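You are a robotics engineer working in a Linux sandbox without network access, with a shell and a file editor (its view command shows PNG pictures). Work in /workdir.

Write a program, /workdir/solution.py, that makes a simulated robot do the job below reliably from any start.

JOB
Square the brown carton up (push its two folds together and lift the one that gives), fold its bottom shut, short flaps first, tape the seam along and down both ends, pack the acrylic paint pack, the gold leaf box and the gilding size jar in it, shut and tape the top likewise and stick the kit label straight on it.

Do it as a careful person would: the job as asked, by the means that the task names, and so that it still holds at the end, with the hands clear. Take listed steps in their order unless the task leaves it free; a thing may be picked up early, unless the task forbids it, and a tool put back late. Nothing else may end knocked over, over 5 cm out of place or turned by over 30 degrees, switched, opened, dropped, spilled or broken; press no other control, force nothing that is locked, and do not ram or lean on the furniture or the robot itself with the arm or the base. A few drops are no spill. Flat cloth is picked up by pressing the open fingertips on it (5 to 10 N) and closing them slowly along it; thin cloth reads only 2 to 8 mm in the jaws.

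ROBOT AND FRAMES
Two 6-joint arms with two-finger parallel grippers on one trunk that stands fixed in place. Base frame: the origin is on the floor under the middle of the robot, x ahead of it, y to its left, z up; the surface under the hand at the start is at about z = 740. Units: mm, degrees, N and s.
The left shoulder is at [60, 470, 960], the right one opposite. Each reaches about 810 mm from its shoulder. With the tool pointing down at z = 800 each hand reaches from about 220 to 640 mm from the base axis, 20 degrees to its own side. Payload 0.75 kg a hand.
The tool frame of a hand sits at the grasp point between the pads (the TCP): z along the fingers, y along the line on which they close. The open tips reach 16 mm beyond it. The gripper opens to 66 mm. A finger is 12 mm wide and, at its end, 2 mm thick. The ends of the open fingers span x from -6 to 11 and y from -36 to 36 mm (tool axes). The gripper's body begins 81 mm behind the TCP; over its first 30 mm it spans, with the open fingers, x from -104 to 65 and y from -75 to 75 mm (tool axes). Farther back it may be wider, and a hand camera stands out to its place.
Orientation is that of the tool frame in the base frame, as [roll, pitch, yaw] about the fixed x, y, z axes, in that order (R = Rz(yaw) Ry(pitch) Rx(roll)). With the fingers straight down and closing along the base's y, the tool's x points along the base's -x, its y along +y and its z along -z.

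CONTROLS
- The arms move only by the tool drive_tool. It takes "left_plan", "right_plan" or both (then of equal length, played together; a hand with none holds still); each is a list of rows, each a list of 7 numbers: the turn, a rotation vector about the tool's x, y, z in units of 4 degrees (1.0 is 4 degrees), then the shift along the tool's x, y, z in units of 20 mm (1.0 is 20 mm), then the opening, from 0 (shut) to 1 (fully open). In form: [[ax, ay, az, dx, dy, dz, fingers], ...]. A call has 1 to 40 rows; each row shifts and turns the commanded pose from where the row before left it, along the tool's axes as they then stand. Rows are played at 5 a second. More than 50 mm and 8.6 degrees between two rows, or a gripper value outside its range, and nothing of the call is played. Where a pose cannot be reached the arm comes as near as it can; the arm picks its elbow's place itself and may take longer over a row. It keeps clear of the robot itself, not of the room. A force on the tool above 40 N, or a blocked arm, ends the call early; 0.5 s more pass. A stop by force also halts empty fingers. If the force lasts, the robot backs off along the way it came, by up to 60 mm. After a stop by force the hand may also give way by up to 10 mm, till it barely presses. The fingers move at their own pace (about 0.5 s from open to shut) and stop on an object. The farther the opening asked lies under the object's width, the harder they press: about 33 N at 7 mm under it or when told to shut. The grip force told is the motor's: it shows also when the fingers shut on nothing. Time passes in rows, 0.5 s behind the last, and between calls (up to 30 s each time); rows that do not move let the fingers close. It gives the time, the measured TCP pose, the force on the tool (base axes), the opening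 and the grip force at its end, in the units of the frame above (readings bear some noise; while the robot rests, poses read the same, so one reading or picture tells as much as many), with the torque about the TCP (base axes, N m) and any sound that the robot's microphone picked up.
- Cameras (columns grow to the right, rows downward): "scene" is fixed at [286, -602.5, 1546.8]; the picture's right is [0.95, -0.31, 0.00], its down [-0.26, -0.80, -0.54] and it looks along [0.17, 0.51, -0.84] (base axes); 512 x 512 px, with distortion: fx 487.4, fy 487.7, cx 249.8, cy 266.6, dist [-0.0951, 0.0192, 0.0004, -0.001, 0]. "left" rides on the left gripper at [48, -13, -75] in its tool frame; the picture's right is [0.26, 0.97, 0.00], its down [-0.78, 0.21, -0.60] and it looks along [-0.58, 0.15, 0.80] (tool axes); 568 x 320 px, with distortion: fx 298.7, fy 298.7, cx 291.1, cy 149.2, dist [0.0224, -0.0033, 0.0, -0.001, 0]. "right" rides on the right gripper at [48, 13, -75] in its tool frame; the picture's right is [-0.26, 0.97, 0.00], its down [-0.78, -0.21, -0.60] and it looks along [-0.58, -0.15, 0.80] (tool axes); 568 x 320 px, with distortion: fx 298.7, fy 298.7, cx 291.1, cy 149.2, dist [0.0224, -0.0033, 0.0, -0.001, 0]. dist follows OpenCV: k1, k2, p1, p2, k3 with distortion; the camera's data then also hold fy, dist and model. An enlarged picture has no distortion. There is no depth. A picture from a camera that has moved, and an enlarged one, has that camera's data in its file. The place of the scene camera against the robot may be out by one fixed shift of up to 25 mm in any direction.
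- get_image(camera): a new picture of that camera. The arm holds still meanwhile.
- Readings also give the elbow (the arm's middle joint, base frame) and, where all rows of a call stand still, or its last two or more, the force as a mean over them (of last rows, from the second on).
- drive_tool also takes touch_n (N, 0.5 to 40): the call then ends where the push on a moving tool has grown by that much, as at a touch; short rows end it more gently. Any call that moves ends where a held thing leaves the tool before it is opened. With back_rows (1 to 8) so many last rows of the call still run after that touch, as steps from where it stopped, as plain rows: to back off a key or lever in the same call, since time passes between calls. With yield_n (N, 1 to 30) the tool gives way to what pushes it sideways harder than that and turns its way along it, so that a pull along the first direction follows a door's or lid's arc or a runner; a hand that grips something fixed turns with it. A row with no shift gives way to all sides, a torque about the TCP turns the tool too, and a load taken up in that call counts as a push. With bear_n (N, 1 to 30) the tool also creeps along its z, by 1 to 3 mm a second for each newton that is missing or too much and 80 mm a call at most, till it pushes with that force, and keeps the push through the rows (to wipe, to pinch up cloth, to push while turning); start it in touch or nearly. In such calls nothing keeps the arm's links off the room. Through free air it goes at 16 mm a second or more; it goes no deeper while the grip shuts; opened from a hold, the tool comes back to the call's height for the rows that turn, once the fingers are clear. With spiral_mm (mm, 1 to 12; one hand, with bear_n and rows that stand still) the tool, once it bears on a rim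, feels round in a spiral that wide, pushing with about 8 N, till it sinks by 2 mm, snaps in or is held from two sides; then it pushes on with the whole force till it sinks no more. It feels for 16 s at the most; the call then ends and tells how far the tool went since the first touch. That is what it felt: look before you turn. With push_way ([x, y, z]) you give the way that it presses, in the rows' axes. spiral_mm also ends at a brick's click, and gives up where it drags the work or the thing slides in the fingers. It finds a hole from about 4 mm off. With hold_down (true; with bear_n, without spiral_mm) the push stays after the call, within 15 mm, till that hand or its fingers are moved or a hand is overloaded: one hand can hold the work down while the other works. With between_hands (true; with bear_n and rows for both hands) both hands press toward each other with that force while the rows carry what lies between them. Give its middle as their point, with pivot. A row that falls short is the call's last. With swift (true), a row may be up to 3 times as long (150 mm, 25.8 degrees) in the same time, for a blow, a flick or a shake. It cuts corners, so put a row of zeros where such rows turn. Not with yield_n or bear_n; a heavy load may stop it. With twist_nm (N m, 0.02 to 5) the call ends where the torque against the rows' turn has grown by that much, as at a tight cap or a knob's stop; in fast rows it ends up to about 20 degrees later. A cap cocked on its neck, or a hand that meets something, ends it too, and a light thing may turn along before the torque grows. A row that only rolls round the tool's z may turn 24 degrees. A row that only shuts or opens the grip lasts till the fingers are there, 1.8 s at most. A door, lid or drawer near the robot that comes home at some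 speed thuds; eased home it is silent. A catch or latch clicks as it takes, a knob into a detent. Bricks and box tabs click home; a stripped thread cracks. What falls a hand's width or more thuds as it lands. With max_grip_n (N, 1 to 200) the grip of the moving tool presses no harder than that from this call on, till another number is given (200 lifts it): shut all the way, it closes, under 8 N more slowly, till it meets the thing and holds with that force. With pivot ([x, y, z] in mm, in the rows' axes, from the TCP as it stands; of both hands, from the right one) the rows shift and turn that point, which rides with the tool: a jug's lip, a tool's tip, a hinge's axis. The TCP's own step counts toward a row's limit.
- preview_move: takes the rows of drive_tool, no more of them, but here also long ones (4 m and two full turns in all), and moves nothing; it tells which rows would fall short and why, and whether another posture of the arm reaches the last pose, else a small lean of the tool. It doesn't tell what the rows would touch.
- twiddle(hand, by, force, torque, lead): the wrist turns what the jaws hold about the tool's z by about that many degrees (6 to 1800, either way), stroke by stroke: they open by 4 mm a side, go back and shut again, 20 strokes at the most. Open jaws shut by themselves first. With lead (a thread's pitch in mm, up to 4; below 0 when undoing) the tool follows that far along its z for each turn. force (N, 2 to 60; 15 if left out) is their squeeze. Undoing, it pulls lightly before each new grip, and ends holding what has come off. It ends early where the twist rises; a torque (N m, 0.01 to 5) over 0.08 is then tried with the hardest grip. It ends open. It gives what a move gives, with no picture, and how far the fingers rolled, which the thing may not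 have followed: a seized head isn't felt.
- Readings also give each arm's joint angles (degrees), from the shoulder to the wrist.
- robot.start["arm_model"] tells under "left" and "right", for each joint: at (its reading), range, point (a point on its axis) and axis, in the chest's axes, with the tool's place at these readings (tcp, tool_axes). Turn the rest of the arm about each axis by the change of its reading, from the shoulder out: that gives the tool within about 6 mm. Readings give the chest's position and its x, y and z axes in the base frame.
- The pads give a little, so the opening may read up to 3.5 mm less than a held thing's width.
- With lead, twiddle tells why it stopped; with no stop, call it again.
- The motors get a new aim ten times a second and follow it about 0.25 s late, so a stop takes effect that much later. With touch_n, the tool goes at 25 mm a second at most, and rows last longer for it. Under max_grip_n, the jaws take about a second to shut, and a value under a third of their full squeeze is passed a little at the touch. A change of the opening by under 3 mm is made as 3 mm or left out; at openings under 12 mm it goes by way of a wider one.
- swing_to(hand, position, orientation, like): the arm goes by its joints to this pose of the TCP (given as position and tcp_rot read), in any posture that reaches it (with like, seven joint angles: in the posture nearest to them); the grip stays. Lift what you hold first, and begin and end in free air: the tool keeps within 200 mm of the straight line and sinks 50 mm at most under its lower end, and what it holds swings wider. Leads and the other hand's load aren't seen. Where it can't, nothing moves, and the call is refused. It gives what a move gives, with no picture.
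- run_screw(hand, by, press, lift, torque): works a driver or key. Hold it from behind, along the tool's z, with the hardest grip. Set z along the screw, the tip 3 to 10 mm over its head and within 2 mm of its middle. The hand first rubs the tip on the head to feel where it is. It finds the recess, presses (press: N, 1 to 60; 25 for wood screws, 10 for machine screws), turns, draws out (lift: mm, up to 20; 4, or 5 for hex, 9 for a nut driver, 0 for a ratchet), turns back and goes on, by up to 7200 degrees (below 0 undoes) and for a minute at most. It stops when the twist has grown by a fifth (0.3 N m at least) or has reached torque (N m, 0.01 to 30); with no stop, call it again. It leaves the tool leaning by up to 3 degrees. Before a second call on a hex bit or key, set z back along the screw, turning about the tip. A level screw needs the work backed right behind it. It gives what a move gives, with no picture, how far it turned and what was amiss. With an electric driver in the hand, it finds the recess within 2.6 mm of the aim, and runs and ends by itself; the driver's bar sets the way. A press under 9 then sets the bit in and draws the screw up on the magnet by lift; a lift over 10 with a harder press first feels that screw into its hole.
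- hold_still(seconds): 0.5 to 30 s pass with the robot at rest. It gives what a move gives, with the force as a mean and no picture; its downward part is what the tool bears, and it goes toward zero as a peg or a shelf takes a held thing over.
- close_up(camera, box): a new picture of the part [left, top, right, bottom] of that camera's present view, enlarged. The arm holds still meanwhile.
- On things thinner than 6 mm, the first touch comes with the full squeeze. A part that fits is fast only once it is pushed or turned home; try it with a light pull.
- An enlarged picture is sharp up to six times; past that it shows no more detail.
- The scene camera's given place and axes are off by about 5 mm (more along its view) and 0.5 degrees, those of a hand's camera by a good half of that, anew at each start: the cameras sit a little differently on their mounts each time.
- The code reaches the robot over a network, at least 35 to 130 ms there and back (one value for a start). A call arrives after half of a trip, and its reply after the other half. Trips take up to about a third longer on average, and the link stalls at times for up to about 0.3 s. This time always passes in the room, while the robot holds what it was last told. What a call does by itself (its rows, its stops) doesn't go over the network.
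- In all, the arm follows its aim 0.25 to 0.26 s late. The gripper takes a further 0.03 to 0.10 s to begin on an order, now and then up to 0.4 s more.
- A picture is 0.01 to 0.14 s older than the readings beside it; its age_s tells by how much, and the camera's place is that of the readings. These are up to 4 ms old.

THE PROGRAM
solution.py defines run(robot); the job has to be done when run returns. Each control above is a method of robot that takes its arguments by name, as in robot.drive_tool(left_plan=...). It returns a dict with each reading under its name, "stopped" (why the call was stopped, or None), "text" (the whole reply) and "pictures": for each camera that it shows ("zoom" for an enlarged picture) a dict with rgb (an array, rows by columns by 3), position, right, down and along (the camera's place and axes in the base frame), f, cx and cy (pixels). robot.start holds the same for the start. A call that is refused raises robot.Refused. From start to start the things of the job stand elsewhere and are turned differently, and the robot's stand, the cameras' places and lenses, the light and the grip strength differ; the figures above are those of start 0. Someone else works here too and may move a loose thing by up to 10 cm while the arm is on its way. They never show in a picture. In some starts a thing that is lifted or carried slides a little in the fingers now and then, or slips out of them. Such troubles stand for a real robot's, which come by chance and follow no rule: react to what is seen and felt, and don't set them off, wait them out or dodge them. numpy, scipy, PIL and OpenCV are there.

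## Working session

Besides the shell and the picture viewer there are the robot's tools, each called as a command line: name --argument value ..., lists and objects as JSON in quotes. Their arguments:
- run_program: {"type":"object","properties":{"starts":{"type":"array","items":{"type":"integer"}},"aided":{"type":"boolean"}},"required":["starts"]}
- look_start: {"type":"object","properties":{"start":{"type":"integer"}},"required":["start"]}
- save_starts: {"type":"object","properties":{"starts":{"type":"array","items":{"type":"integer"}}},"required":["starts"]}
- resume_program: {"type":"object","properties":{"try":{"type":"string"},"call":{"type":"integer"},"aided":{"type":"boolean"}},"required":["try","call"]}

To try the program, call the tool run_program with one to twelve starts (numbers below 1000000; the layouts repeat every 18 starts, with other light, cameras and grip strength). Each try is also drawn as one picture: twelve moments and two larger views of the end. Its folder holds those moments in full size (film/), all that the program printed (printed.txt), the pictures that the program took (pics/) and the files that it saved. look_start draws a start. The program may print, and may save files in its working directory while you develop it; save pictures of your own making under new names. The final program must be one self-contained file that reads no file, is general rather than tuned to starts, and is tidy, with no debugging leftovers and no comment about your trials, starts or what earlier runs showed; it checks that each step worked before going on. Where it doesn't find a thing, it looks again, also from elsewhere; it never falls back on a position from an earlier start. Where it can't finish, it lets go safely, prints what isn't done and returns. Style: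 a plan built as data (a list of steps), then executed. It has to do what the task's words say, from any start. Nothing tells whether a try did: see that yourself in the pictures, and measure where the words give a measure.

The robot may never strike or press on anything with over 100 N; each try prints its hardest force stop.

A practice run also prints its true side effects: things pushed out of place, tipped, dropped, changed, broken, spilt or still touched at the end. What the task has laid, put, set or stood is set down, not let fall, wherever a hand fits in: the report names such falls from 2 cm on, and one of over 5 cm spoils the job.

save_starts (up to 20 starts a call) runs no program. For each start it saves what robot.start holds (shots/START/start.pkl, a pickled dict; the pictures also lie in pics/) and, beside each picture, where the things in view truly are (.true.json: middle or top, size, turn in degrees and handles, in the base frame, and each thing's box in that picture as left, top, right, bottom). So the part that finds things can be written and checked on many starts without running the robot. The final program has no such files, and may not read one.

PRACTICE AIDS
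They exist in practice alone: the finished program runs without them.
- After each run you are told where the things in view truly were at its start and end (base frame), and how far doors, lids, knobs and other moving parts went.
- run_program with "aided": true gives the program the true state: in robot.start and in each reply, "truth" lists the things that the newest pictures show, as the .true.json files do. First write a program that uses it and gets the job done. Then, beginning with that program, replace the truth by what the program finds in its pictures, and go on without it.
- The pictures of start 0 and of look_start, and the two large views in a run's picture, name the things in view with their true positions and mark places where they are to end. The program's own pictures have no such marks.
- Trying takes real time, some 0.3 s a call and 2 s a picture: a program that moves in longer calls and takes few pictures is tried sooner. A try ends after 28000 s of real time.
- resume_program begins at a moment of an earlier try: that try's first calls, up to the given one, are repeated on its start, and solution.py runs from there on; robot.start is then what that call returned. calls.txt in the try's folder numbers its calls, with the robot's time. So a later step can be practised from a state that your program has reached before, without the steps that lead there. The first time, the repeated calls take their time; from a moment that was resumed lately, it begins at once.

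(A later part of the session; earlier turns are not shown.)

```bash
cd /workdir/src; sed -n 457,1001p s5_steps.py
```

```text
# ---------------------------------------------------------------------------- flaps

SHORT_REST = 76.0
HARDEST = 200       # squeeze


def short_flap_move(job, carton):
    """Each hand pushes its short flap in and well past flat, so that it stays nearly flat."""
    way = ((15, 60, 0), (30, 60, 1), (45, 60, 2), (60, 58, 2), (75, 55, 3),
           (90, 52, 3), (105, 48, 4), (120, 44, 4), (130, 42, 5))

    def legs(end, dip):
        first = min(carton.flaps[0, LEFT if end > 0 else RIGHT], 0)

        def key(angle, radius, force=0, out=0, up=0, rows=1):
            flap = carton.pose @ shift(end * LENGTH / 2, 15, SHORT_HINGE) @ rot_y(-end * angle)
            done = np.clip((angle - 30) / 80, 0, 1)
            pose = carton.pose @ rot_x(-5 * done) @ aim(90 + 90 * end, dip + (64 - dip) * done, 90 * end)
            pose[:3, 3] = place(flap, (end * (5.5 + out), 0, radius)) + up * Z
            return Key(pose, 0, -end * force * flap[:3, 0], rows=rows)

        return {"near": [key(first, 60, out=25 - first, up=40), key(first, 60, out=22)],
                "fold": [key(*point, rows=3) for point in ((first, 60), (first / 2, 60), *way)],
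                "leave": [key(angle, radius, out=3, rows=2) for angle, radius, _ in way[:3:-1]]
                + [key(45, 60, out=70)]}

    room = work_room(job.scene)
    return Move(tuple(best_track(arm, (legs(arm.side, dip) for dip in (40, 50, 58)), room)
                      for arm in job.rig.arms))


def fold_short_flaps(job):
    carton = job.scene.carton
    move = job.reach(carton, lambda: short_flap_move(job, carton), "fold the short flaps")
    job.play("fold", *move.tracks)
    job.scene.carton = carton.with_flaps((LEFT, RIGHT), SHORT_REST)
    job.rig.wait(20)
    job.play("leave", *move.tracks)


def top_of(carton):
    return carton.pose @ shift(z=LONG_HINGE)


FLAP_STYLES = list(itertools.product((28, 45, 60), (180, 0)))


def flap_grip(pose, side, angle, pitch, roll):
    """The hand on a long flap's side edge: on the near flap from the left (side 1) or on the far
    one from the right (side -1)."""
    return (pose @ shift(0, side * WIDTH / 2, LONG_HINGE) @ rot_x(side * angle)
            @ shift(side * 84, side * CARD / 2, 52) @ aim(90 + 90 * side, pitch, roll))


def long_flap_legs(carton, side, last, pitch, roll, from_above):
    first = carton.flaps[0, NEAR if side > 0 else FAR]

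    def key(angle, grip, out=0, up=0, **how):
        return Key(shift(z=up) @ flap_grip(carton.pose, side, angle, pitch, roll) @ back(out), grip, **how)

    return {"near": [key(first, .5, *((0, off - 5) if from_above else (off, 0))) for off in (55, 40)],
            "in": [key(first, .5, pace=10)],
            "shut": [key(first, 0), key(first, 0, rows=5)],
            "fold": [key(angle, 0) for angle in np.linspace(first, last, 18)[1:]],
            "leave": [key(last, .22, rows=3), key(last, .22, 55)]}


def closing_move(job, carton):
    """Tracks to hold the short flaps, fold the near and the far flap and cover both."""
    top, room = top_of(carton), work_room(job.scene)

    def holding(up, press=0, dip=90, **how):
        return Key(top @ shift(0, -25, up) @ aim(-90, dip), 1, -press * Z, **how)

    def covering(across, up, press=0, grip=1, rows=4):
        return Key(top @ shift(62, across, up) @ aim(168, 48), grip, -press * Z, rows=rows)

    above = holding(100, dip=72)
    hold = {"near": [above, holding(35)], "press": [holding(-9, 2, pace=8)],
            "leave": [holding(35, pace=15), above]}
    cover = {"near": [covering(10, 100), covering(10, 75, rows=1)],
             "catch": [covering(10, 52), covering(7, 38, 1), covering(2, 27, 2)],
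             "press": [covering(-2, 12, 5), covering(-2, 6, 12), covering(-2, 9, 24, .8, 5)]}
    near, far = (best_track(arm, (long_flap_legs(carton, arm.side, last, *style, from_above)
                                  for from_above in (False, True) for style in FLAP_STYLES), room)
                 for arm, last in ((job.left, 76), (job.right, 66)))
    return Move((Track(job.right, hold, room), near, far, Track(job.left, cover, room)))


def check_pinch(*arms):
    require(all(1 < arm.width < 6 for arm in arms), "the jaws have missed a flap")


def fold_long_flaps(job):
    """The left hand stays on the flaps, which would spring open without it."""
    scene = job.scene

    def fold(track, wall, angle):
        job.play("in", track)
        job.play("shut", track, max_grip_n=HARDEST)
        check_pinch(track.arm)
        job.play("fold", track)
        scene.carton = scene.carton.with_flaps([wall], angle)

    def plan():
        """Long flaps that lean in already keep the short ones down."""
        tracks = closing_move(job, scene.carton).tracks
        return Move(tracks[1:] if scene.carton.flaps[0, [NEAR, FAR]].max() > 25 else tracks)

    *holds, near, far, cover = job.reach(scene.carton, plan, "fold the long flaps").tracks
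    for hold in holds:
        job.play("press", hold)
    fold(near, NEAR, 76)
    scene.carton = scene.carton.with_flaps((LEFT, RIGHT), 88)
    for hold in holds:
        job.play("leave", hold)
    job.approach(far)
    fold(far, FAR, 66)
    job.play("leave", near)
    scene.carton = scene.carton.with_flaps([NEAR], 45)
    job.approach(cover)
    job.play("catch", cover)
    job.play("leave", far)
    job.play("press", cover)
    scene.carton = scene.carton.with_flaps(range(4), 90)


def cover_flaps(job):
    """Set the left hand on flaps that are shut."""
    cover = feasible(closing_move(job, job.scene.carton).tracks[-1], "hold the flaps down")
    job.approach(cover)
    job.play("catch", cover)
    job.play("press", cover)


SPREAD, SPREAD_REST = -70.0, -32.0


def spread_move(job, carton, walls):
    """The hands push two opposite flaps outward from within, one against the other."""
    angles = np.linspace(0, SPREAD, 8)

    def legs(side, wall, dip, roll):
        def key(angle, force=0, off=0, up=0, **how):
            flap = carton.with_flaps([wall], angle).boxes()[3 * wall + 1].pose
            pose = carton.pose @ aim(90 + 90 * side, dip, roll)
            pose[:3, 3] = place(flap, (0, CARD / 2 + 6 + off, 15)) + up * Z
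            return Key(pose, 0, -force * flap[:3, 1], **how)

        return {"near": [key(0, off=14, up=70), key(0, off=14)],
                "spread": [key(angle, min(7, -angle / 7), rows=3) for angle in angles],
                "leave": [key(angle, off=3, rows=2) for angle in angles[:2:-1]]
                + [key(angles[3], off=12, up=70)]}

    room = work_room(job.scene)
    styles = ((62, 0), (62, 180)) if NEAR in walls else ((78, 90), (78, -90))
    return Move(tuple(best_track(arm, (legs(arm.side, wall, *style) for style in styles), room)
                      for arm, wall in zip(job.rig.arms, walls)),
                tuple(carton.with_flaps(walls, angle) for angle in angles[::2])).heeding(room)


def spread_flaps(job, walls):
    carton = job.scene.carton
    move = job.reach(carton, lambda: spread_move(job, carton, walls), "spread the flaps")
    job.play("spread", *move.tracks)
    job.scene.carton = carton.with_flaps(walls, SPREAD_REST)
    job.rig.wait(5)
    job.play("leave", *move.tracks)


# ---------------------------------------------------------------------------- taping

# The angle between fingers and handle: for taping, and once the gun has sagged in a weak grip.
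GUN_DIP, SAGGED_DIP = 55.0, 40.0
TAB = 47.0      # tape down each end


def gun_grip(taken, dip):
    """The hand in the gun's frame, once the gun has swivelled from one dip to the other."""
    depth = 21.5 / sin(taken)
    return shift(-27 - depth * cos(taken), -18, 0) @ aim(0, dip, 180) @ shift(z=depth)


def gun_grasp(arm, taken):
    sagged, gun = (invert(gun_grip(taken, dip)) for dip in (SAGGED_DIP, GUN_DIP))
    load = Load(np.vstack([place_balls(each, GUN_BALLS) for each in (sagged, gun)]),
                GUN_WEIGHT, place(gun, (5, -10, 0)), place(gun, ROLLER))
    return Grasp(arm, gun_grip(taken, taken), 21.8, .55, HARDEST, load)


def yielding_path(arm, poses, joints, point, axle):
    """Refine a joint path so that `point` of the hand keeps to its way, while the hand's turn
    gives a little, most about `axle`, to carry the wrist smoothly through its straight posture."""
    wanted, axles = place(poses, [point])[:, 0], poses[:, :3, :3] @ axle
    stiffness = np.eye(3) / .7 + axles[:, :, None] * axles[:, None] * (1 / 3 - 1 / .7)
    smooth = (vec(.3, .3, .3, 1, .3, 1) / 6) ** 2

    def assess(joints):
        links = arm.links(joints)
        spot, axes = place(links[:, 5], [point])[:, 0], arm.axes(links)
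        turned = np.einsum("nij,nj->ni", stiffness, turn_of(links[:, 5] @ invert(poses)))
        errors = np.hstack([(spot - wanted) * 10, turned])
        slopes = np.concatenate([10 * np.radians(np.cross(axes, spot[:, None] - origin(links))),
                                 axes @ stiffness], -1)
        return (errors ** 2).sum() + (smooth * np.diff(joints, axis=0) ** 2).sum(), errors, slopes

    damping, (cost, errors, slopes) = 1.0, assess(joints)
    for _ in range(60):
        steps = np.pad(np.diff(joints, axis=0), ((1, 1), (0, 0)))
        gradient = np.einsum("nij,nj->ni", slopes, errors) + smooth * (steps[:-1] - steps[1:])
        blocks = slopes @ np.swapaxes(slopes, 1, 2) + np.diag(2 * smooth + damping)
        bands = np.zeros((7, len(joints), 6))
        bands[6] = -smooth
        for k in range(6):
            bands[k, :, :6 - k] = np.diagonal(blocks, -k, 1, 2)
        trial = joints - solveh_banded(bands.reshape(7, -1), gradient.ravel(), lower=True).reshape(-1, 6)
        result = assess(trial)
        if result[0] < cost:
            settled = np.abs(trial - joints).max() < .02
            joints, (cost, errors, slopes), damping = trial, result, max(damping / 3, 1e-3)
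            if settled:
                break
        else:
            damping *= 5
    return joints, np.abs(errors).max()


def stroke_solver(grip):
    point, axle = place(invert(grip), ROLLER), grip[2, :3]

    def solver(arm, poses):
        plain = arm.solve(poses)
        exact = [arm.follow(poses, first) for first in plain[:, 0]]
        paths = [path for path in exact if np.abs(path[:, 4]).min() > 25]
        if paths:
            return paths
        for twist in (90, -90):
            guess = plain[0] * (1, 1, 1, 0, 0, 0) + (0, 0, 0, twist, 0, 0)
            rest = invert(arm.hand(guess)) @ poses
            guess[:, 4] = azimuth(rest[:, [2, 0], 2].T)
            rest = rot_y(-guess[:, 4]) @ rest
            guess[:, 5] = np.unwrap(arm.sense[5] * azimuth(rest[:, :2, 0].T), period=360)
            exact.append(guess)
        refined = [yielding_path(arm, poses, guess, point, axle) for guess in exact]
        return [path for path, error in refined if error < 4] or exact[:2]

    return solver


def stroke_legs(carton, grip, bite):
    """The gun's nose is laid against the near wall, which undoes any sag. The roller then goes up
    the right end, along the seam and down the left end, and the gun tips forward to cut the tape.

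    The gun yields in the jaws, so the roller is aimed about `bite` deep into the ends.
    """
    top, corner = top_of(carton) @ shift(z=CARD / 2), LENGTH / 2 + CARD
    side = corner + ROLLER_RADIUS

    def key(along, up, slant, push=0, press=0, across=0, aside=0, **how):
        gun = top @ shift(along, across, up) @ rot_y(-slant) @ rot_x(-90) @ shift(*-ROLLER)
        return Key(gun @ grip, 0, top[:3, :3] @ (push, -aside, -press), **how)

    def seating(off, up=-20, along=-80, **how):
        return key(along, up, -85, across=WIDTH / 2 + CARD + GUN_HEIGHT + ROLLER[2] + off, **how)

    def cutting(slant, push=0, away=0):
        blade = (rot_y(-slant) @ rot_x(-90))[0, :3] @ (BLADE - ROLLER)
        return key(corner + max(ROLLER_RADIUS, -blade) + away, -TAB, slant, -push, pace=6)

    rising, sinking = 1.3 * bite - side, side - .8 * bite
    return {
        "near": [seating(70, 30), seating(62)],
        "seat": [seating(0, aside=1, pace=6), seating(0, aside=1, rows=3)],
        "round": [seating(20), seating(20, along=-side - 35), key(-side - 35, -30, -85, across=40),
                  key(-side - 20, -TAB, -85)],
        "start": [key(-side, -TAB, -85, pace=6), key(rising, -TAB, -85, 8, rows=6),
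                  key(rising, -6, -90, 8, pace=4)]
        + [key(along - corner, up, -90, push, press, rows=2) for along, up, push, press in (
            (0, 8, 3, 0), (1, 14, 2, 0), (3, 17, 1, 0), (6, 16, 0, 3), (11, 13, 0, 8))]
        + [key(0, ROLLER_RADIUS, -94, 0, 8, pace=8)],
        "finish": [key(30, ROLLER_RADIUS, -95, 2, 8, pace=8)]
        + [key(*point, pace=4) for point in (
            (corner - 4, ROLLER_RADIUS, -130, 2, 5), (corner + 8, 11, -136, 2, 4), (side + 6, 2, -142, 1, 2),
            (side + 4, -6, -146, 0, 2), (sinking, -12, -155, -7, 2), (sinking, -TAB, -155, -7, 2))],
        "cut": [cutting(slant, 7, sinking - side) for slant in range(-151, -111, 3)],
        "leave": [cutting(-112, away=40), key(side + 45, 20, -115)]}


def stroke_track(job, carton, taken=GUN_DIP):
    grip, scene = gun_grip(taken, GUN_DIP), job.scene
    bite = np.interp(job.right.strength, (24, 40), (12, 6)) + 3 * job.retries
    return Track(job.right, stroke_legs(carton, grip, bite), scene.room(scene.carton, scene.gun, *scene.items),
                 load=Load(place_balls(invert(grip), GUN_BALLS)), solver=stroke_solver(grip))


def steadying(carton):
    def key(up, press=0, **how):
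        return Key(top_of(carton) @ shift(60, -58, up) @ aim(126, 46), 0, -press * Z, **how)

    return {"near": [key(40), key(30)], "press": [key(9), key(9, 26, rows=5)],
            "leave": [key(9, rows=3), key(40)]}


def sealing_move(job, carton):
    """All that it takes to shut and tape the carton where it stands, to rate the place."""
    tracks = closing_move(job, carton).tracks + short_flap_move(job, carton).tracks
    if Move(tracks).spare > 0:
        turned = carton.pose @ rot_z(-5)
        tracks += (Track(job.left, steadying(carton.at(turned)), work_room(job.scene)),
                   stroke_track(job, carton.at(shift(5, 15) @ turned)))
    return Move(tracks, (carton,)).heeding(work_room(job.scene))


def tape_shows(job, arm):
    """Whether tape shows along the arm's half of the seam and down its end of the carton."""
    top, end = top_of(job.scene.carton), arm.side * (LENGTH / 2 + CARD)
    stations = [(end, -12), (end, -30)] + [(arm.side * along, CARD / 2) for along in (10, 50, 90)]
    points = place(top, [(x, y + dy, z) for x, z in stations for y in (0, -52, 52)
                         for dy in (-5, 0, 5)]).reshape(-1, 3, 3, 3)
    found = np.zeros(len(stations), bool)
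    for picture in job.eyes.inspect(arm, place(top, (end, 0, -15)), top[:3, :3] @ (arm.side, 0, .7)):
        warmth = picture.warmth(points).mean(-1)
        found |= warmth[:, 0] > np.fmax(warmth[:, 1], warmth[:, 2]) + .12
        if found.all():
            return True
    return False


def tape_seam(job):
    scene, gun = job.scene, job.scene.gun

    def option(taken):
        grasp = gun_grasp(job.right, taken)
        handle = shift(*origin(grasp.pose))
        askew = (gun.pose @ handle @ rot_z(turn) @ invert(handle) for turn in (0, 6, -6, 12, -12))
        return Move((pick_track(grasp, askew, scene.room(gun)), stroke_track(job, scene.carton, taken)),
                    grasp=grasp)

    if job.left.is_free:
        cover_flaps(job)
    steady = feasible(Track(job.left, steadying(scene.carton), work_room(scene)), "hold the carton")
    move = job.reach(gun, lambda: best_of(map(option, (GUN_DIP, 50, 46))), "tape the seam", hands=1)
    fetch, stroke = move.tracks
    job.pick_up(gun, move.grasp, fetch)
    job.approach(stroke)
    job.check_hold()
    job.play("seat", stroke)
    job.play("round", stroke)
    job.rig.settle(job.right)
    job.play("start", stroke)
    job.draw_back(job.left, [(50, 0)])
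    job.approach(steady)
    job.play("press", steady)
    job.play("finish", stroke)
    job.play("cut", stroke)
    job.play("leave", stroke)
    job.put_back()
    job.play("leave", steady)
    job.eyes.find(scene.carton)
    require(all(tape_shows(job, arm) for arm in job.rig.arms), "the tape does not cover the seam and both ends")
    scene.seams += 1


def tow_to_sealing(job):
    carton = job.scene.carton.with_flaps((NEAR, FAR), -8)
    relocate(job, tow_move, [carton.moved_to(*p) for p in sealing_places(job.scene)], sealing_move,
             "shut and tape the carton")


# ---------------------------------------------------------------------------- the items

ITEM_GRIP, ITEM_BITE = 10.0, 14.0       # squeeze, and how far the fingertips reach down the sides
SNUG = 6.0      # how much nearer to other things than a hand an item may come


def item_grasps(arm, item, turns=(0,), tilts=(0, 14, -14, 26, -26)):
    """Ways to hold the item with the jaws across its width."""
    points = item.box(np.eye(4)).dots(28)
    room_along = (item.size[0] - item.size[1]) / 3
    for tilt, turn, along in itertools.product(tilts, turns, sorted({0, room_along, -room_along}, key=abs)):
        grip = shift(along, 0, item.size[2] - ITEM_BITE) @ aim(turn, 90 - tilt)
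        held = place(invert(grip), points)
        yield Grasp(arm, grip, item.size[1] - 1, 1.0, ITEM_GRIP, Load(as_balls(held, -SNUG), 1.0, held.mean(0)))


def item_pick(scene, item, grasp):
    """The best way to the item. A round one may be taken from any side; any one may be taken a
    little askew, as it rocks into line with the jaws."""
    turns, held = (0, 180) if item.turns else range(0, 360, 30), shift(*origin(grasp.pose))
    poses = (item.pose @ rot_z(turn) @ held @ rot_x(lean) @ invert(held) for lean in (0, 8, -8) for turn in turns)
    return pick_track(grasp, poses, scene.room(item))


def move_item(job, item, plan, what):
    """Pick the item up and set it down, as the two tracks of the plan have it; returns its pose."""
    move = job.reach(item, plan, what, hands=1)
    job.pick_up(item, move.grasp, move.tracks[0])
    return job.set_down(move.tracks[1])


def free_poses(scene, item, moves):
    """Poses on the left of the table in which the item is easy to take and out of the moves' way."""
    obstacles = scene.room(item).boxes
    for y, x, turn in itertools.product(np.arange(scene.left_edge - 38, 100, -25),
                                        np.arange(scene.near_edge + 40, 580, 25), (0, 180, 90, 270)):
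        pose = shift(x, y, TABLE) @ rot_z(turn)
        foot = as_balls(item.box(pose).dots(20))
        if (foot[:, 0].min() > scene.near_edge + 12 and foot[:, 1].max() < scene.left_edge - 10
                and gaps(foot, obstacles) > 30 and not any(move.touches(item.at(pose)) for move in moves)):
            yield pose


def aside_move(job, item, moves):
    def option(grasp):
        move = Move((item_pick(job.scene, item, grasp),), grasp=grasp)
        if move.spare <= 0:
            return move
        put = best_of(put_track(grasp, pose, job.scene.room(item)) for pose in free_poses(job.scene, item, moves))
        return move._replace(tracks=move.tracks + (put,)) if put else move._replace(limit=0)

    return best_of(map(option, item_grasps(job.left, item, tilts=(0, 14, -14, 26, -26, 40, -40))), patience=3)


def set_aside(job, items, moves):
    """Move one of the items to a free spot."""
    item = best_of(items, lambda each: aside_move(job, each, moves).spare)
    pose = move_item(job, item, lambda: aside_move(job, item, moves), f"set the {item.name} aside")
    item.pose = shift(*pose[:2, 3], TABLE) @ rot_z(heading(pose))
    job.eyes.find(item)


def slot_puts(job, carton, item, slots):
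    """Grasps, and tracks that set the item down in one of the slots, leaning away from the end wall."""
    packed = job.scene.packed_boxes(carton)
    above_floor = [panel for i, panel in enumerate(carton.boxes()) if i % 3 < 2]
    room = Room(job.scene.boxes(carton, item) + above_floor + packed)
    slots = [slot for slot in slots if gaps(as_balls(item.box(carton.pose @ slot).dots(20)), packed) > 0]
    for lean, grasp, slot in itertools.product((9, 14), item_grasps(job.left, item, (0, 180)), slots):
        edge = math.copysign(item.size[1] / 2, slot[0, 3])
        leaning = slot @ shift(y=edge) @ rot_x(-math.copysign(lean, edge)) @ shift(y=-edge)
        yield grasp, put_track(grasp, carton.pose @ leaning, room, clear=140)


def packing_move(job, carton):
    """All that it takes to spread the flaps and reach every slot, to rate the place."""
    moves = [spread_move(job, carton, walls) for walls in ((NEAR, FAR), (LEFT, RIGHT))]
    move = Move(sum((m.tracks for m in moves), ()), (carton.with_flaps(range(4), SPREAD),),
                min(m.limit for m in moves))
    spread = carton.with_flaps(range(4), SPREAD_REST)
    for item in job.scene.loose_items():
        if move.spare > 0:
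            put = best_of((track for _, track in slot_puts(job, spread, item, item.slots[-1:])), patience=0)
            move = move._replace(limit=min(move.limit, AMPLE if put.spare > 2 else put.spare))
    return move


def pack_item(job, index):
    scene = job.scene
    item, carton = scene.items[index], scene.carton

    def option(grasp, put):
        return Move((item_pick(scene, item, grasp), put) if put.spare > 0 else (put,), grasp=grasp)

    def plan():
        return best_of(itertools.starmap(option, slot_puts(job, carton, item, item.slots)))

    job.eyes.rest(job.right, origin(carton.pose))
    if plan().spare <= 0:
        set_aside(job, [item], [])
    spot = origin(invert(carton.pose) @ move_item(job, item, plan, f"pack the {item.name}"))
    item.slot = min(item.slots, key=lambda slot: np.linalg.norm(origin(slot) - spot))


# ---------------------------------------------------------------------------- the label

LABEL_BITE, LABEL_ACROSS = 14.0, 31.0


def peeling_legs(feeder, pinch):
    def key(ahead, up, grip=0, dip=22, **how):
        return Key(feeder @ shift(LABEL_EDGE + LABEL_BITE + ahead, 0, FEEDER_HEIGHT + up)
                   @ rot_y(dip) @ pinch, grip, **how)

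    return {"near": [key(-60, 60, .45), key(-35, 8, .45)], "in": [key(0, 3, .45, pace=8)],
            "shut": [key(0, 5), key(0, 5, rows=5)],
            "peel": [key(6, 16, dip=34, pace=4), key(18, 40, dip=45, pace=4),
                     key(36, 78, dip=45, pace=4), key(36, 130, dip=45, pace=8)]}


def laying_legs(spot, pinch):
    """The label's far end touches first; the hand then comes down in an arc about that end."""
    free = LABEL_LENGTH - LABEL_BITE - 2

    def key(angle, grip=0, out=0, up=0, **how):
        tip = shift(LABEL_LENGTH / 2 - free * cos(angle) - out, 0, free * sin(angle) + up)
        return Key(spot @ tip @ rot_y(28) @ pinch, grip, **how)

    return {"near": [key(41, up=50), key(41, up=18)],
            "lay": [key(41, pace=3)] + [key(angle, rows=2) for angle in range(35, 4, -5)],
            "leave": [key(5, .2, up=6, rows=4), key(5, .2, 22, 6, pace=3), key(5, .2, 60, 40)]}


def dabbing_legs(spot, dip):
    def dab(along):
        def key(up, press=0, **how):
            return Key(spot @ shift(along, 0, up) @ aim(180, dip), .6, -press * Z, **how)

        return [key(25), key(5, pace=8), key(5, 12, rows=4), key(5, rows=2), key(25), key(60)]

    first = dab(42)
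    return {"near": [first[5], first[0]], "press": first[1:3],
            "dab": first[3:5] + [key for along in (14, -14, -42) for key in dab(along)[:5]]
            + dab(-42)[5:]}


def label_move(job, spot):
    room = work_room(job.scene)
    sheet = np.array([(x, y, 0) for x in (0, 50, 100) for y in (-38, 38)], float)
    dab = best_track(job.right, (dabbing_legs(spot, dip) for dip in (58, 50, 68)), room)

    def option(pinch):
        return Move((Track(job.left, peeling_legs(job.scene.feeder.pose, pinch), job.scene.room(job.scene.feeder)),
                     Track(job.left, laying_legs(spot, pinch), room,
                           load=Load(as_balls(place(invert(pinch), sheet), 10))), dab))

    return best_of(option(aim(skew, 0, roll)) for skew in (0, -15, 15, -30, -45) for roll in (90, -90))


def stick_label(job):
    spot = top_of(job.scene.carton) @ shift(0, LABEL_ACROSS, CARD / 2) @ rot_z(180)
    peel, lay, dab = job.reach(
        job.scene.feeder, lambda: label_move(job, spot), "stick the label on", hands=1).tracks
    job.play("in", peel)
    job.play("shut", peel, max_grip_n=HARDEST)
    job.play("peel", peel)
    job.left.load = lay.load
    job.approach(lay)
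    job.play("lay", lay)
    job.left.load = Load()
    job.approach(dab)
    job.play("press", dab)
    job.play("leave", lay)
    job.play("dab", dab)
```

```bash
cd /workdir/src; cat s1_geom.py s2_arm.py
```

```text
"""Erect the brown carton, pack the kit, tape the carton shut and label it.

Lengths are in mm, angles in degrees, forces in N. Poses are 4x4 matrices in the base frame.
A hand's frame has the tool's axes and sits between the fingertips. PLAN, at the end of the
file, lists the steps; run() works through it.
"""
import itertools
import math
from contextlib import suppress
from dataclasses import dataclass, field, replace
from functools import cache, partial
from typing import Callable, NamedTuple

import cv2
import numpy as np
from scipy.linalg import solveh_banded
from scipy.optimize import least_squares
from scipy.sparse.csgraph import dijkstra
from scipy.spatial.transform import Rotation


class Trouble(Exception):
    """Something did not go as planned."""


class NoWay(Trouble):
    """An arm cannot get to where it is wanted."""


def require(condition, complaint):
    if not condition:
        raise Trouble(complaint)


# ---------------------------------------------------------------------------- geometry

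X, Y, Z = np.eye(3)
NOWHERE = np.zeros(3)


def vec(*values):
    return np.array(values, float)


def unit(v):
    return v / np.linalg.norm(v, axis=-1, keepdims=True)


def wrap(degrees, period=360):
    return (degrees + period / 2) % period - period / 2


def sin(degrees):
    return np.sin(np.radians(degrees))


def cos(degrees):
    return np.cos(np.radians(degrees))


def azimuth(v):
    return np.degrees(np.arctan2(v[1], v[0]))


def shift(x=0.0, y=0.0, z=0.0):
    pose = np.eye(4)
    pose[:3, 3] = x, y, z
    return pose


def spin(axis, degrees):
    """Turn about a coordinate axis; an array of angles gives an array of poses."""
    i, j = (axis + 1) % 3, (axis + 2) % 3
    pose = np.zeros(np.shape(degrees) + (4, 4))
    pose[..., axis, axis] = pose[..., 3, 3] = 1
    pose[..., i, i] = pose[..., j, j] = cos(degrees)
    pose[..., j, i] = sin(degrees)
    pose[..., i, j] = -pose[..., j, i]
    return pose


rot_x, rot_y, rot_z = (partial(spin, axis) for axis in range(3))


def nudge(values):
    """Pose from a shift and a rotation vector."""
    pose = shift(*values[:3])
    pose[:3, :3] = Rotation.from_rotvec(values[3:6], degrees=True).as_matrix()
    return pose


def turn_of(pose):
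    return Rotation.from_matrix(pose[..., :3, :3]).as_rotvec(degrees=True)


def origin(pose):
    return pose[..., :3, 3]


def heading(pose):
    return azimuth(pose[:3, 0])


def invert(pose):
    return np.linalg.inv(pose)


def place(pose, points):
    return np.asarray(points, float) @ np.swapaxes(pose[..., :3, :3], -1, -2) + (
        origin(pose) if pose.ndim == 2 else origin(pose)[..., None, :])


def blend(first, last, shares):
    """Poses on the straight way from one pose to another."""
    poses = np.tile(first, (len(shares), 1, 1))
    turns = np.outer(shares, turn_of(invert(first) @ last))
    poses[:, :3, :3] = first[:3, :3] @ Rotation.from_rotvec(turns, degrees=True).as_matrix()
    poses[:, :3, 3] += np.outer(shares, origin(last) - origin(first))
    return poses


def aim(toward, dip, roll=0.0):
    """A hand pointing to an azimuth and `dip` below level; with no roll its jaws open sideways
    and its camera is underneath."""
    return rot_z(toward) @ rot_y(dip + 90) @ rot_z(roll)


def back(distance):
    return shift(z=-distance)


class Box(NamedTuple):
    """A box or, if it is round, the cylinder about its z axis."""
    pose: np.ndarray
    half: np.ndarray
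    colour: str = ""
    is_round: bool = False

    def moved(self, motion):
        return self._replace(pose=motion @ self.pose)

    def distance(self, points):
        local = np.abs((points - origin(self.pose)) @ self.pose[:3, :3])
        if self.is_round:
            local[..., 0], local[..., 1] = np.hypot(local[..., 0], local[..., 1]), 0
        over = local - self.half
        return np.linalg.norm(np.maximum(over, 0), axis=-1) + np.minimum(over.max(-1), 0)

    def dots(self, spacing):
        """A grid of points that fills the box."""
        axes = [np.linspace(-h, h, 2 + int(2 * h / spacing)) for h in self.half]
        local = np.stack(np.meshgrid(*axes), -1).reshape(-1, 3)
        if self.is_round:
            local[:, :2] /= np.maximum(np.hypot(*local[:, :2].T) / self.half[0], 1)[:, None]
        return place(self.pose, local)


def box_between(low, high, colour="", is_round=False):
    low, high = vec(*low), vec(*high)
    return Box(shift(*(low + high) / 2), (high - low) / 2, colour, is_round)


def drum(centre, radius, height, colour):
    return Box(shift(*centre), vec(radius, radius, height / 2), colour, True)


def gaps(balls, boxes, far=60.0):
    """Least gap between each set of balls (x, y, z, radius) and the boxes, up to `far`."""
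    flat = balls.reshape(-1, 4)
    least = np.full(len(flat), far)
    for box in boxes:
        reach = np.abs(box.pose[:3, :3]) @ box.half + far
        near = (np.abs(flat[:, :3] - origin(box.pose)) - flat[:, 3:] < reach).all(1)
        if near.any():
            least[near] = np.minimum(least[near], box.distance(flat[near, :3]) - flat[near, 3])
    return least.reshape(balls.shape[:-1]).min(-1)


def ball_gaps(first, second):
    """Least gap between two sets of balls, row by row."""
    apart = np.linalg.norm(first[..., :, None, :3] - second[..., None, :, :3], axis=-1)
    return (apart - first[..., :, None, 3] - second[..., None, :, 3]).min((-1, -2))


def as_balls(points, radius=0.0):
    return np.concatenate([points, np.full(points.shape[:-1] + (1,), radius)], -1)


def place_balls(pose, balls):
    points = place(pose, balls[:, :3])
    return np.concatenate([points, np.broadcast_to(balls[:, 3:], points.shape[:-1] + (1,))], -1)


# ---------------------------------------------------------------------------- the arms

TIP = 16.0                                      # fingertips beyond the TCP
JAWS = 66.0
ELBOW, FOREARM, HAND = vec(59.55, 0, 300), 300.0, 199.8 + TIP
JOINT_LOW, JOINT_HIGH = vec(-175, -104, 2, -175, -105, -175), vec(175, 70, 178, 175, 126, 175)
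JOINT_AXIS = (2, 1, 1, 2, 1, 2)
JOINT_SWEEP = vec(9, 9, 7, 3.5, 3.5, 2)         # mm that the arm moves for a degree
SAG = vec(0, .145, .125, .5, .35, 0)            # degrees per N m of the arm's own weight
GIVE = vec(.66, .115, .126, .4, .7, 2.7)        # degrees per N m of load
FRICTION = vec(.18, .65, .4, .12, .12, .25)     # degrees by which a joint trails
MASSES = ((1, .79, (41.7, 0, 210)), (2, .32, (0, 0, 105)), (3, .41, (0, 0, -45)),
          (4, .12, (0, 0, 45)), (5, .85, (-12, 0, 105 - HAND)))

UPPER_ARM_BALLS = np.array([(0, 0, z, 48) for z in range(0, 300, 55)] + [(45, 0, 300, 62)], float)
FOREARM_BALLS = np.array([(0, 0, z, 38) for z in range(50, 280, 45)] + [(0, 0, 300, 45)], float)
PALM_BALLS = np.array(
    [(x, y, -100, 16) for x in (-16, 16) for y in np.linspace(-61, 61, 7)]
    + [(50, y, -94, 17) for y in (-12, 12)]
    + [(x, y, z, 19) for x, z in ((-86, -116), (-64, -128), (-42, -136)) for y in (-6, 6)]
    + [(0, 0, z, 42) for z in (-140, -175)], float)
FINGER_BALLS = np.array(
    [(x, 2, -2, 3) for x in (-4, 6)] + [(x, 5, -16, 5) for x in (-7, 8)]
    + [(x, 9, -33, 7) for x in (-11, 11)] + [(x, 12, -50, 9) for x in (-14, 0, 14)]
    + [(x, 16, -72, 12) for x in (-16, 0, 16)], float)


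@dataclass
class Load:
    """What a hand holds, in the hand's frame."""
    balls: np.ndarray = field(default_factory=lambda: np.zeros((0, 4)))
    weight: float = 0.0
    centre: np.ndarray = field(default_factory=NOWHERE.copy)
    contact: np.ndarray = field(default_factory=NOWHERE.copy)    # where pushes act


class Arm:
    """Kinematics of one arm, and the orders that bring its soft joints to where they are wanted.

    A row is six true joint angles, the opening of the jaws and the force to push with.
    """

    def __init__(self, name):
        self.name = name
        self.side = 1 if name == "left" else -1
        self.shoulder = vec(60, 470 * self.side, 960)
        self.sense = vec(-self.side, 1, 1, -self.side, 1, -self.side)
        self.offsets = np.zeros(6)      # true joint angles less those read
        self.read = np.zeros(6)
        self.width = JAWS
        self.strength = 0.0             # the hardest grip so far
        self.row = np.zeros(10)         # the row last aimed at
        self.ordered = np.zeros(6)      # the joint angles last ordered for it
        self.trail = np.zeros(6)        # which way each joint went last
        self.trim = np.zeros(6)
        self.load = Load()

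    @property
    def joints(self):
        return self.read + self.offsets

    @property
    def pose(self):
        return self.hand(self.joints)

    @property
    def target(self):
        return self.hand(self.row[:6])

    @property
    def miss(self):
        """From where the hand is to where it is aimed."""
        return origin(self.target) - origin(self.pose)

    @property
    def push(self):
        return self.row[7:]

    @property
    def is_free(self):
        return not self.push.any() and not self.load.weight

    def links(self, joints):
        """The frame behind each joint; the last is the hand's."""
        steps = (shift(*self.shoulder), shift(), shift(*ELBOW), shift(z=FOREARM), shift(),
                 shift(z=HAND))
        frames, frame = [], np.eye(4)
        for i, step in enumerate(steps):
            frame = frame @ step @ spin(JOINT_AXIS[i], self.sense[i] * joints[..., i])
            frames.append(frame)
        return np.stack(frames, -3)

    def hand(self, joints):
        return self.links(joints)[..., 5, :, :]

    def axes(self, links):
        return np.stack([self.sense[i] * links[..., i, :3, a]
                         for i, a in enumerate(JOINT_AXIS)], -2)

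    def solve(self, poses):
        """Joint angles for the poses, wrist bent forward and wrist flipped; NaN out of reach."""
        reach = origin(poses) - HAND * poses[..., :3, 2] - self.shoulder
        span, upper = np.linalg.norm(reach, axis=-1), np.linalg.norm(ELBOW)
        crank = np.degrees(math.atan2(ELBOW[0], ELBOW[2]))
        with np.errstate(invalid="ignore"):
            bend = np.arccos((span ** 2 - upper ** 2 - FOREARM ** 2) / (2 * upper * FOREARM))
            rise = np.arccos((upper ** 2 + span ** 2 - FOREARM ** 2) / (2 * upper * span))
        waist = azimuth(reach.T)
        lean = np.degrees(np.arccos(reach[..., 2] / span) - rise) - crank
        elbow = np.degrees(bend) + crank
        wrist = np.swapaxes(rot_z(waist) @ rot_y(lean + elbow), -1, -2) @ poses
        joints = self.sense * np.stack([
            waist, lean, elbow, azimuth(wrist[..., :2, 2].T),
            np.degrees(np.arccos(np.clip(wrist[..., 2, 2], -1, 1))),
            azimuth((wrist[..., 2, :2] * (-1, 1)).T)], -1)
        return np.stack([joints, wrap(joints * (1, 1, 1, 1, -1, 1) + (0, 0, 0, 180, 0, 180))])

    def follow(self, poses, start):
        """Joint angles along a row of poses, each nearest to the one before."""
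        path = []
        for pair in np.swapaxes(self.solve(poses), 0, 1):
            steps = wrap(pair - start)
            start = start + steps[np.argmin(np.abs(steps).sum(1))]
            path.append(start)

    def balls(self, joints, grip, load=None):
        """The arm as balls: upper arm first, then forearm and palm, then fingers, then the load."""
        links = self.links(joints)
        parts = [place_balls(links[..., link, :, :], balls) for link, balls in
                 ((1, UPPER_ARM_BALLS), (2, FOREARM_BALLS), (5, PALM_BALLS))]
        opened = shift() + np.multiply.outer(grip * JAWS / 2, shift(y=1) - shift())
        parts += [place_balls(links[..., 5, :, :] @ np.diag([1, side, 1, 1]) @ opened, FINGER_BALLS)
                  for side in (1, -1)]
        parts.append(place_balls(links[..., 5, :, :], (load or self.load).balls))
        return np.concatenate(parts, -2)

    def body(self):
        return self.balls(self.joints, self.width / JAWS)

    def torques(self, links, point, force):
        arms = (point[..., None, :] - origin(links)) / 1000
        return (np.cross(self.axes(links), arms) * force[..., None, :]).sum(-1)

    def orders_for(self, rows):
        """Joint angles to order for the rows, allowing for weight, friction, load and push."""
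        joints, links = rows[:, :6], self.links(rows[:, :6])
        trails = []
        for step in np.diff(joints, axis=0, prepend=self.row[None, :6]):
            self.trail = np.clip(self.trail + step / .15, -1, 1)
            trails.append(self.trail)
        self.row = rows[-1].copy()

        def torques(link, point, force):
            return self.torques(links, place(links[:, link], [point])[:, 0], force)

        weight = sum(torques(link, point, 9.81 * mass * Z) * (np.arange(6) <= link)
                     for link, mass, point in MASSES)
        load = (torques(5, self.load.contact, rows[:, 7:])
                + torques(5, self.load.centre, self.load.weight * Z))
        return joints - self.offsets + SAG * weight + GIVE * load + FRICTION * trails + self.trim

    def take_reading(self, reply):
        self.width = reply[self.name + "_gripper_width"]
        self.strength = max(self.strength, reply[self.name + "_grip_force"])
        self.read = np.delete(reply[self.name + "_joint angles"], 2)
        pose = shift(*reply[self.name + "_position"])
        pose[:3, :3] = Rotation.from_euler(
            "xyz", reply[self.name + "_tcp_rot"], degrees=True).as_matrix()
        finer = self.follow((pose @ shift(z=TIP))[None], self.read)[0]
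        if np.abs(finer - self.read).max() < .3:
            self.read = finer

    def start_afresh(self):
        """Take the place where the arm stands as its aim."""
        self.row = np.r_[self.joints, self.row[6], NOWHERE]
        self.ordered = self.read.copy()
        self.trim = np.zeros(6)


# ---------------------------------------------------------------------------- tracks and routes

FIRST_FOREARM_BALL = len(UPPER_ARM_BALLS)
FIRST_FINGER_BALL = FIRST_FOREARM_BALL + len(FOREARM_BALLS) + len(PALM_BALLS)
AMPLE = 12.0            # degrees or mm to spare that count as plenty
ROUTE_GAP, IN_THE_WAY = 22.0, 13.0


class Key(NamedTuple):
    """A pose for a hand to go to, with its opening and push there and the speed on the way."""
    pose: np.ndarray
    grip: float
    push: np.ndarray = NOWHERE
    pace: float = 20.0      # mm a row
    rows: int = 1           # rows at the least


class Leg(NamedTuple):
    name: str
    arm: Arm
    stretches: list         # for each key, the rows from the key before up to it

    def reversed(self):
        return self._replace(stretches=[rows[::-1] for rows in self.stretches[::-1]])


class Track:
    """A hand's way through named legs of keys, solved for the joints.

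    `spare` is the least that the way keeps from joint limits and from obstacles.
    """

    def __init__(self, arm, legs, room, start=None, load=None, solver=None):
        self.arm, self.load, self.spans = arm, load or Load(), {}
        last = next(iter(legs.values()))[0]
        if start is not None:
            last = Key(arm.hand(start[:6]), start[6], start[7:])
        poses, extras = [last.pose], [np.r_[last.grip, last.push]]
        for name, keys in legs.items():
            self.spans[name] = []
            for key in keys:
                step = invert(last.pose) @ key.pose
                count = math.ceil(max(key.rows, np.linalg.norm(origin(step)) / key.pace,
                                      np.linalg.norm(turn_of(step)) / 5))
                shares = np.arange(1, count + 1) / count
                self.spans[name].append(slice(len(poses) - 1, len(poses) + count))
                poses.extend(blend(last.pose, key.pose, shares))
                extras.extend(extras[-1] + np.outer(shares, np.r_[key.grip, key.push] - extras[-1]))
                last = key
        self.rows, self.spare = None, -math.inf
        poses = np.array(poses)
        both = arm.solve(poses)
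        if np.isnan(both).any():
            return
        if solver:
            paths = solver(arm, poses)
        else:
            paths = [arm.follow(poses, first)
                     for first in (both[:, 0] if start is None else [start[:6]])]
        path = max(paths, key=lambda p: min(joint_spare(p), AMPLE) - np.abs(p[:, 3]).mean() / 90)
        self.rows, self.spare = np.hstack([path, extras]), min(joint_spare(path), AMPLE)
        if self.spare > 0:
            self.spare = min(self.spare, room.gaps(self.balls()).min() - 3)

    def balls(self):
        return self.arm.balls(self.rows[:, :6], self.rows[:, 6], self.load)

    def __getitem__(self, name):
        return Leg(name, self.arm, [self.rows[span] for span in self.spans[name]])


def joint_spare(path):
    """Degrees to spare to joint limits, to the stretched elbow and to a whirling wrist."""
    whirl = np.abs(np.diff(path, axis=0)).max(initial=0)
    return min((path - JOINT_LOW).min() - 3, (JOINT_HIGH - path).min() - 3,
               path[:, 2].min() - 22, 35 - whirl)


def best_of(options, spare=lambda option: option.spare, patience=20):
    """The first option with plenty to spare, else the one with most. Once a fair one is found, only
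    so many more are tried."""
    best, most = None, -math.inf
    for option in options:
        value = spare(option)
        if best is None or value > most + .5:
            best, most = option, value
        patience -= most > 4.5
        if most >= AMPLE - .5 or patience < 0:
            break
    return best


def resample(rows, count):
    """`count` rows evenly along the given ones, less the first."""
    at = np.linspace(0, len(rows) - 1, count + 1)[1:]
    return np.column_stack([np.interp(at, np.arange(len(rows)), column) for column in rows.T])


def sweep(joints):
    return np.linalg.norm(joints * JOINT_SWEEP, axis=-1)


def find_route(arm, goal, free_gap):
    """Waypoints in joint space from the arm's aim to the goal; `free_gap` rates joint angles."""
    ends = np.array([arm.row[:6], goal])
    end_gaps = np.minimum(free_gap(ends), ROUTE_GAP)

    def is_free(a, b):
        line = np.linspace(a, b, 2 + int(sweep(b - a) / 20))
        needed = (end_gaps[:, None] - 3 + sweep(line - ends[:, None]) / 10).min(0)
        return (free_gap(line) >= np.minimum(needed, ROUTE_GAP)).all()

    def usable(nodes):
        nodes = [n for n in nodes if joint_spare(n[None]) > 0]
        return [n for n in nodes if free_gap(n[None])[0] > ROUTE_GAP]

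    nodes = list(ends) + usable(
        arm.follow((shift(z=up) @ arm.hand(end) @ back(away))[None], end)[0]
        for end in ends for up, away in ((0, 60), (60, 0), (60, 60), (140, 0), (140, 90), (240, 40)))
    verdicts, dice = {}, np.random.default_rng(0)
    for _ in range(8):
        costs = sweep(np.array(nodes)[:, None] - np.array(nodes)) + 100
        while True:
            for (i, j), free in verdicts.items():
                if not free:
                    costs[i, j] = costs[j, i] = 0
            _, before = dijkstra(costs, indices=1, return_predecessors=True)
            if before[0] < 0:
                break
            way = [0]
            while way[-1] != 1:
                way.append(before[way[-1]])
            for edge in zip(way, way[1:]):
                if edge not in verdicts:
                    verdicts[edge] = is_free(nodes[edge[0]], nodes[edge[1]])
                if not verdicts[edge]:
                    break
            else:
                return [nodes[i] for i in way]
        shares = np.clip(dice.uniform(-.5, 1.5, (16, 6)), 0, 1)
        extra = ends[0] + shares * (ends[1] - ends[0]) + dice.normal(0, 15, (16, 6))
        extra[:, 1:3] = dice.uniform((-55, 50), (15, 125), (16, 2))
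        nodes += usable(extra)
    raise NoWay(f"the {arm.name} arm finds no free way")


# ---------------------------------------------------------------------------- driving

class Rig:
    """Both arms of the robot, driven in true joint angles."""

    def __init__(self, robot):
        self.robot = robot
        self.left, self.right = self.arms = Arm("left"), Arm("right")
        self.sounds = []
        self.note(robot.start)
        for arm in self.arms:
            arm.row[6] = min(arm.width / JAWS, 1)
            arm.start_afresh()

    def other(self, arm):
        return self.right if arm is self.left else self.left

    def note(self, reply):
        for arm in self.arms:
            if arm.name + "_position" in reply:
                arm.take_reading(reply)
        self.sounds += [line for line in reply["text"].split("\n") if line.startswith("heard")]
        return reply

    def call(self, control, **arguments):
        try:
            return self.note(getattr(self.robot, control)(**arguments))
        except self.robot.Refused as refusal:
            raise Trouble(f"{control} was refused: {refusal}") from None

    def wait(self, seconds):
        self.call("hold_still", seconds=seconds)

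    def drive(self, rows, **options):
        """Play rows, given as {arm: rows}; steps too long for the robot are divided."""
        orders = {}
        for arm, own in rows.items():
            first = np.r_[arm.ordered, arm.row[6]]
            orders[arm] = np.vstack([first, np.c_[arm.orders_for(own), own[:, 6]]])
            arm.ordered = orders[arm][-1, :6]
        sizes = [np.abs(tool_steps(arm, own)) for arm, own in orders.items()]
        parts = np.ceil(np.max([np.maximum(np.linalg.norm(s[:, :3], axis=1) / 2,
                                           np.linalg.norm(s[:, 3:], axis=1) / 2.3)
                                for s in sizes], 0) + 1e-9).astype(int)
        plans = {}
        for arm, own in orders.items():
            own = np.vstack([own[:1]] + [resample(own[i:i + 2], n) for i, n in enumerate(parts)])
            plans[arm.name + "_plan"] = np.c_[tool_steps(arm, own), own[1:, 6].clip(0, 1)].tolist()
        for i in range(0, parts.sum(), 40):
            reply = self.call("drive_tool", **{k: p[i:i + 40] for k, p in plans.items()}, **options)
            if reply["stopped"]:
                for arm in rows:
                    arm.start_afresh()
                raise Trouble(f"a move was stopped: {reply['stopped']}")

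    def play(self, *legs, **options):
        """Drive the arms through their legs, key by key in step with each other."""
        rows = {leg.arm: [] for leg in legs}
        for stretches in zip(*(leg.stretches for leg in legs)):
            count = max(map(len, stretches)) - 1
            for leg, stretch in zip(legs, stretches):
                rows[leg.arm].extend(resample(stretch, count))
        self.drive({arm: np.array(own) for arm, own in rows.items()}, **options)

    def settle(self, *arms, within=1.0):
        """Trim the orders till the hands stand at their aims, apart from the way they push."""
        for _ in range(4):
            errors = {}
            for arm in arms:
                miss, push = arm.miss, arm.push
                held_off = push * (miss @ push) / (push @ push + 1e-9)
                if np.linalg.norm(miss - held_off) > within:
                    wanted = arm.follow((shift(*-held_off) @ arm.target)[None], arm.row[:6])[0]
                    errors[arm] = np.clip(np.nan_to_num(wanted - arm.joints), -3, 3)
            if not errors:
                return
            for arm, error in errors.items():
                arm.trim = arm.trim + error
                arm.trail = np.clip(arm.trail + error / .15, -1, 1)
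            self.drive({arm: arm.row[None] for arm in errors})

    def swing(self, arm, joints):
        """Go to joint angles near by as an absolute order, which also sets the wrist's posture."""
        ordered = arm.orders_for(np.r_[joints, arm.row[6], NOWHERE][None])[0]
        pose = arm.hand(ordered) @ back(TIP)
        angles = Rotation.from_matrix(pose[:3, :3]).as_euler("xyz", degrees=True)
        self.call("swing_to", hand=arm.name, position=origin(pose).tolist(),
                  orientation=angles.tolist(), like=np.insert(ordered, 2, 0).tolist())
        arm.ordered = ordered

    def travel(self, arm, goal, room, grip=None):
        """Bring an arm to joint angles on a way that is clear of the room and the other arm."""
        grip = arm.row[6] if grip is None else grip
        other, widest = self.other(arm).body(), max(grip, arm.width / JAWS)

        def free_gap(joints):
            balls = arm.balls(joints, widest)
            return np.minimum(room.gaps(balls, strict=True), ball_gaps(balls, other) - 10)

        route = find_route(arm, goal, free_gap)
        path = []
        for a, b in zip(route, route[1:]):
            count = 2 + int(max(sweep(b - a) / 32, np.abs(b - a)[3:].sum() / 8))
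            shares = np.arange(1, count + 1) / count
            path.extend(a + np.outer(shares - sin(360 * shares) / 12, b - a))
        arm.trim = np.zeros(6)
        extras = np.zeros((len(path), 4))
        extras[:, 0] = np.linspace(arm.row[6], grip, len(path) + 1)[1:]
        self.drive({arm: np.hstack([path, extras])})
        if sweep(arm.joints - goal) > 40:
            self.swing(arm, goal)


def tool_steps(arm, orders):
    """The robot's rows, less the opening, that lead from each set of joint angles to the next."""
    poses = arm.hand(orders[:, :6]) @ back(TIP)
    steps = invert(poses[:-1]) @ poses[1:]
    return np.c_[turn_of(steps) / 4, origin(steps) / 20]
```

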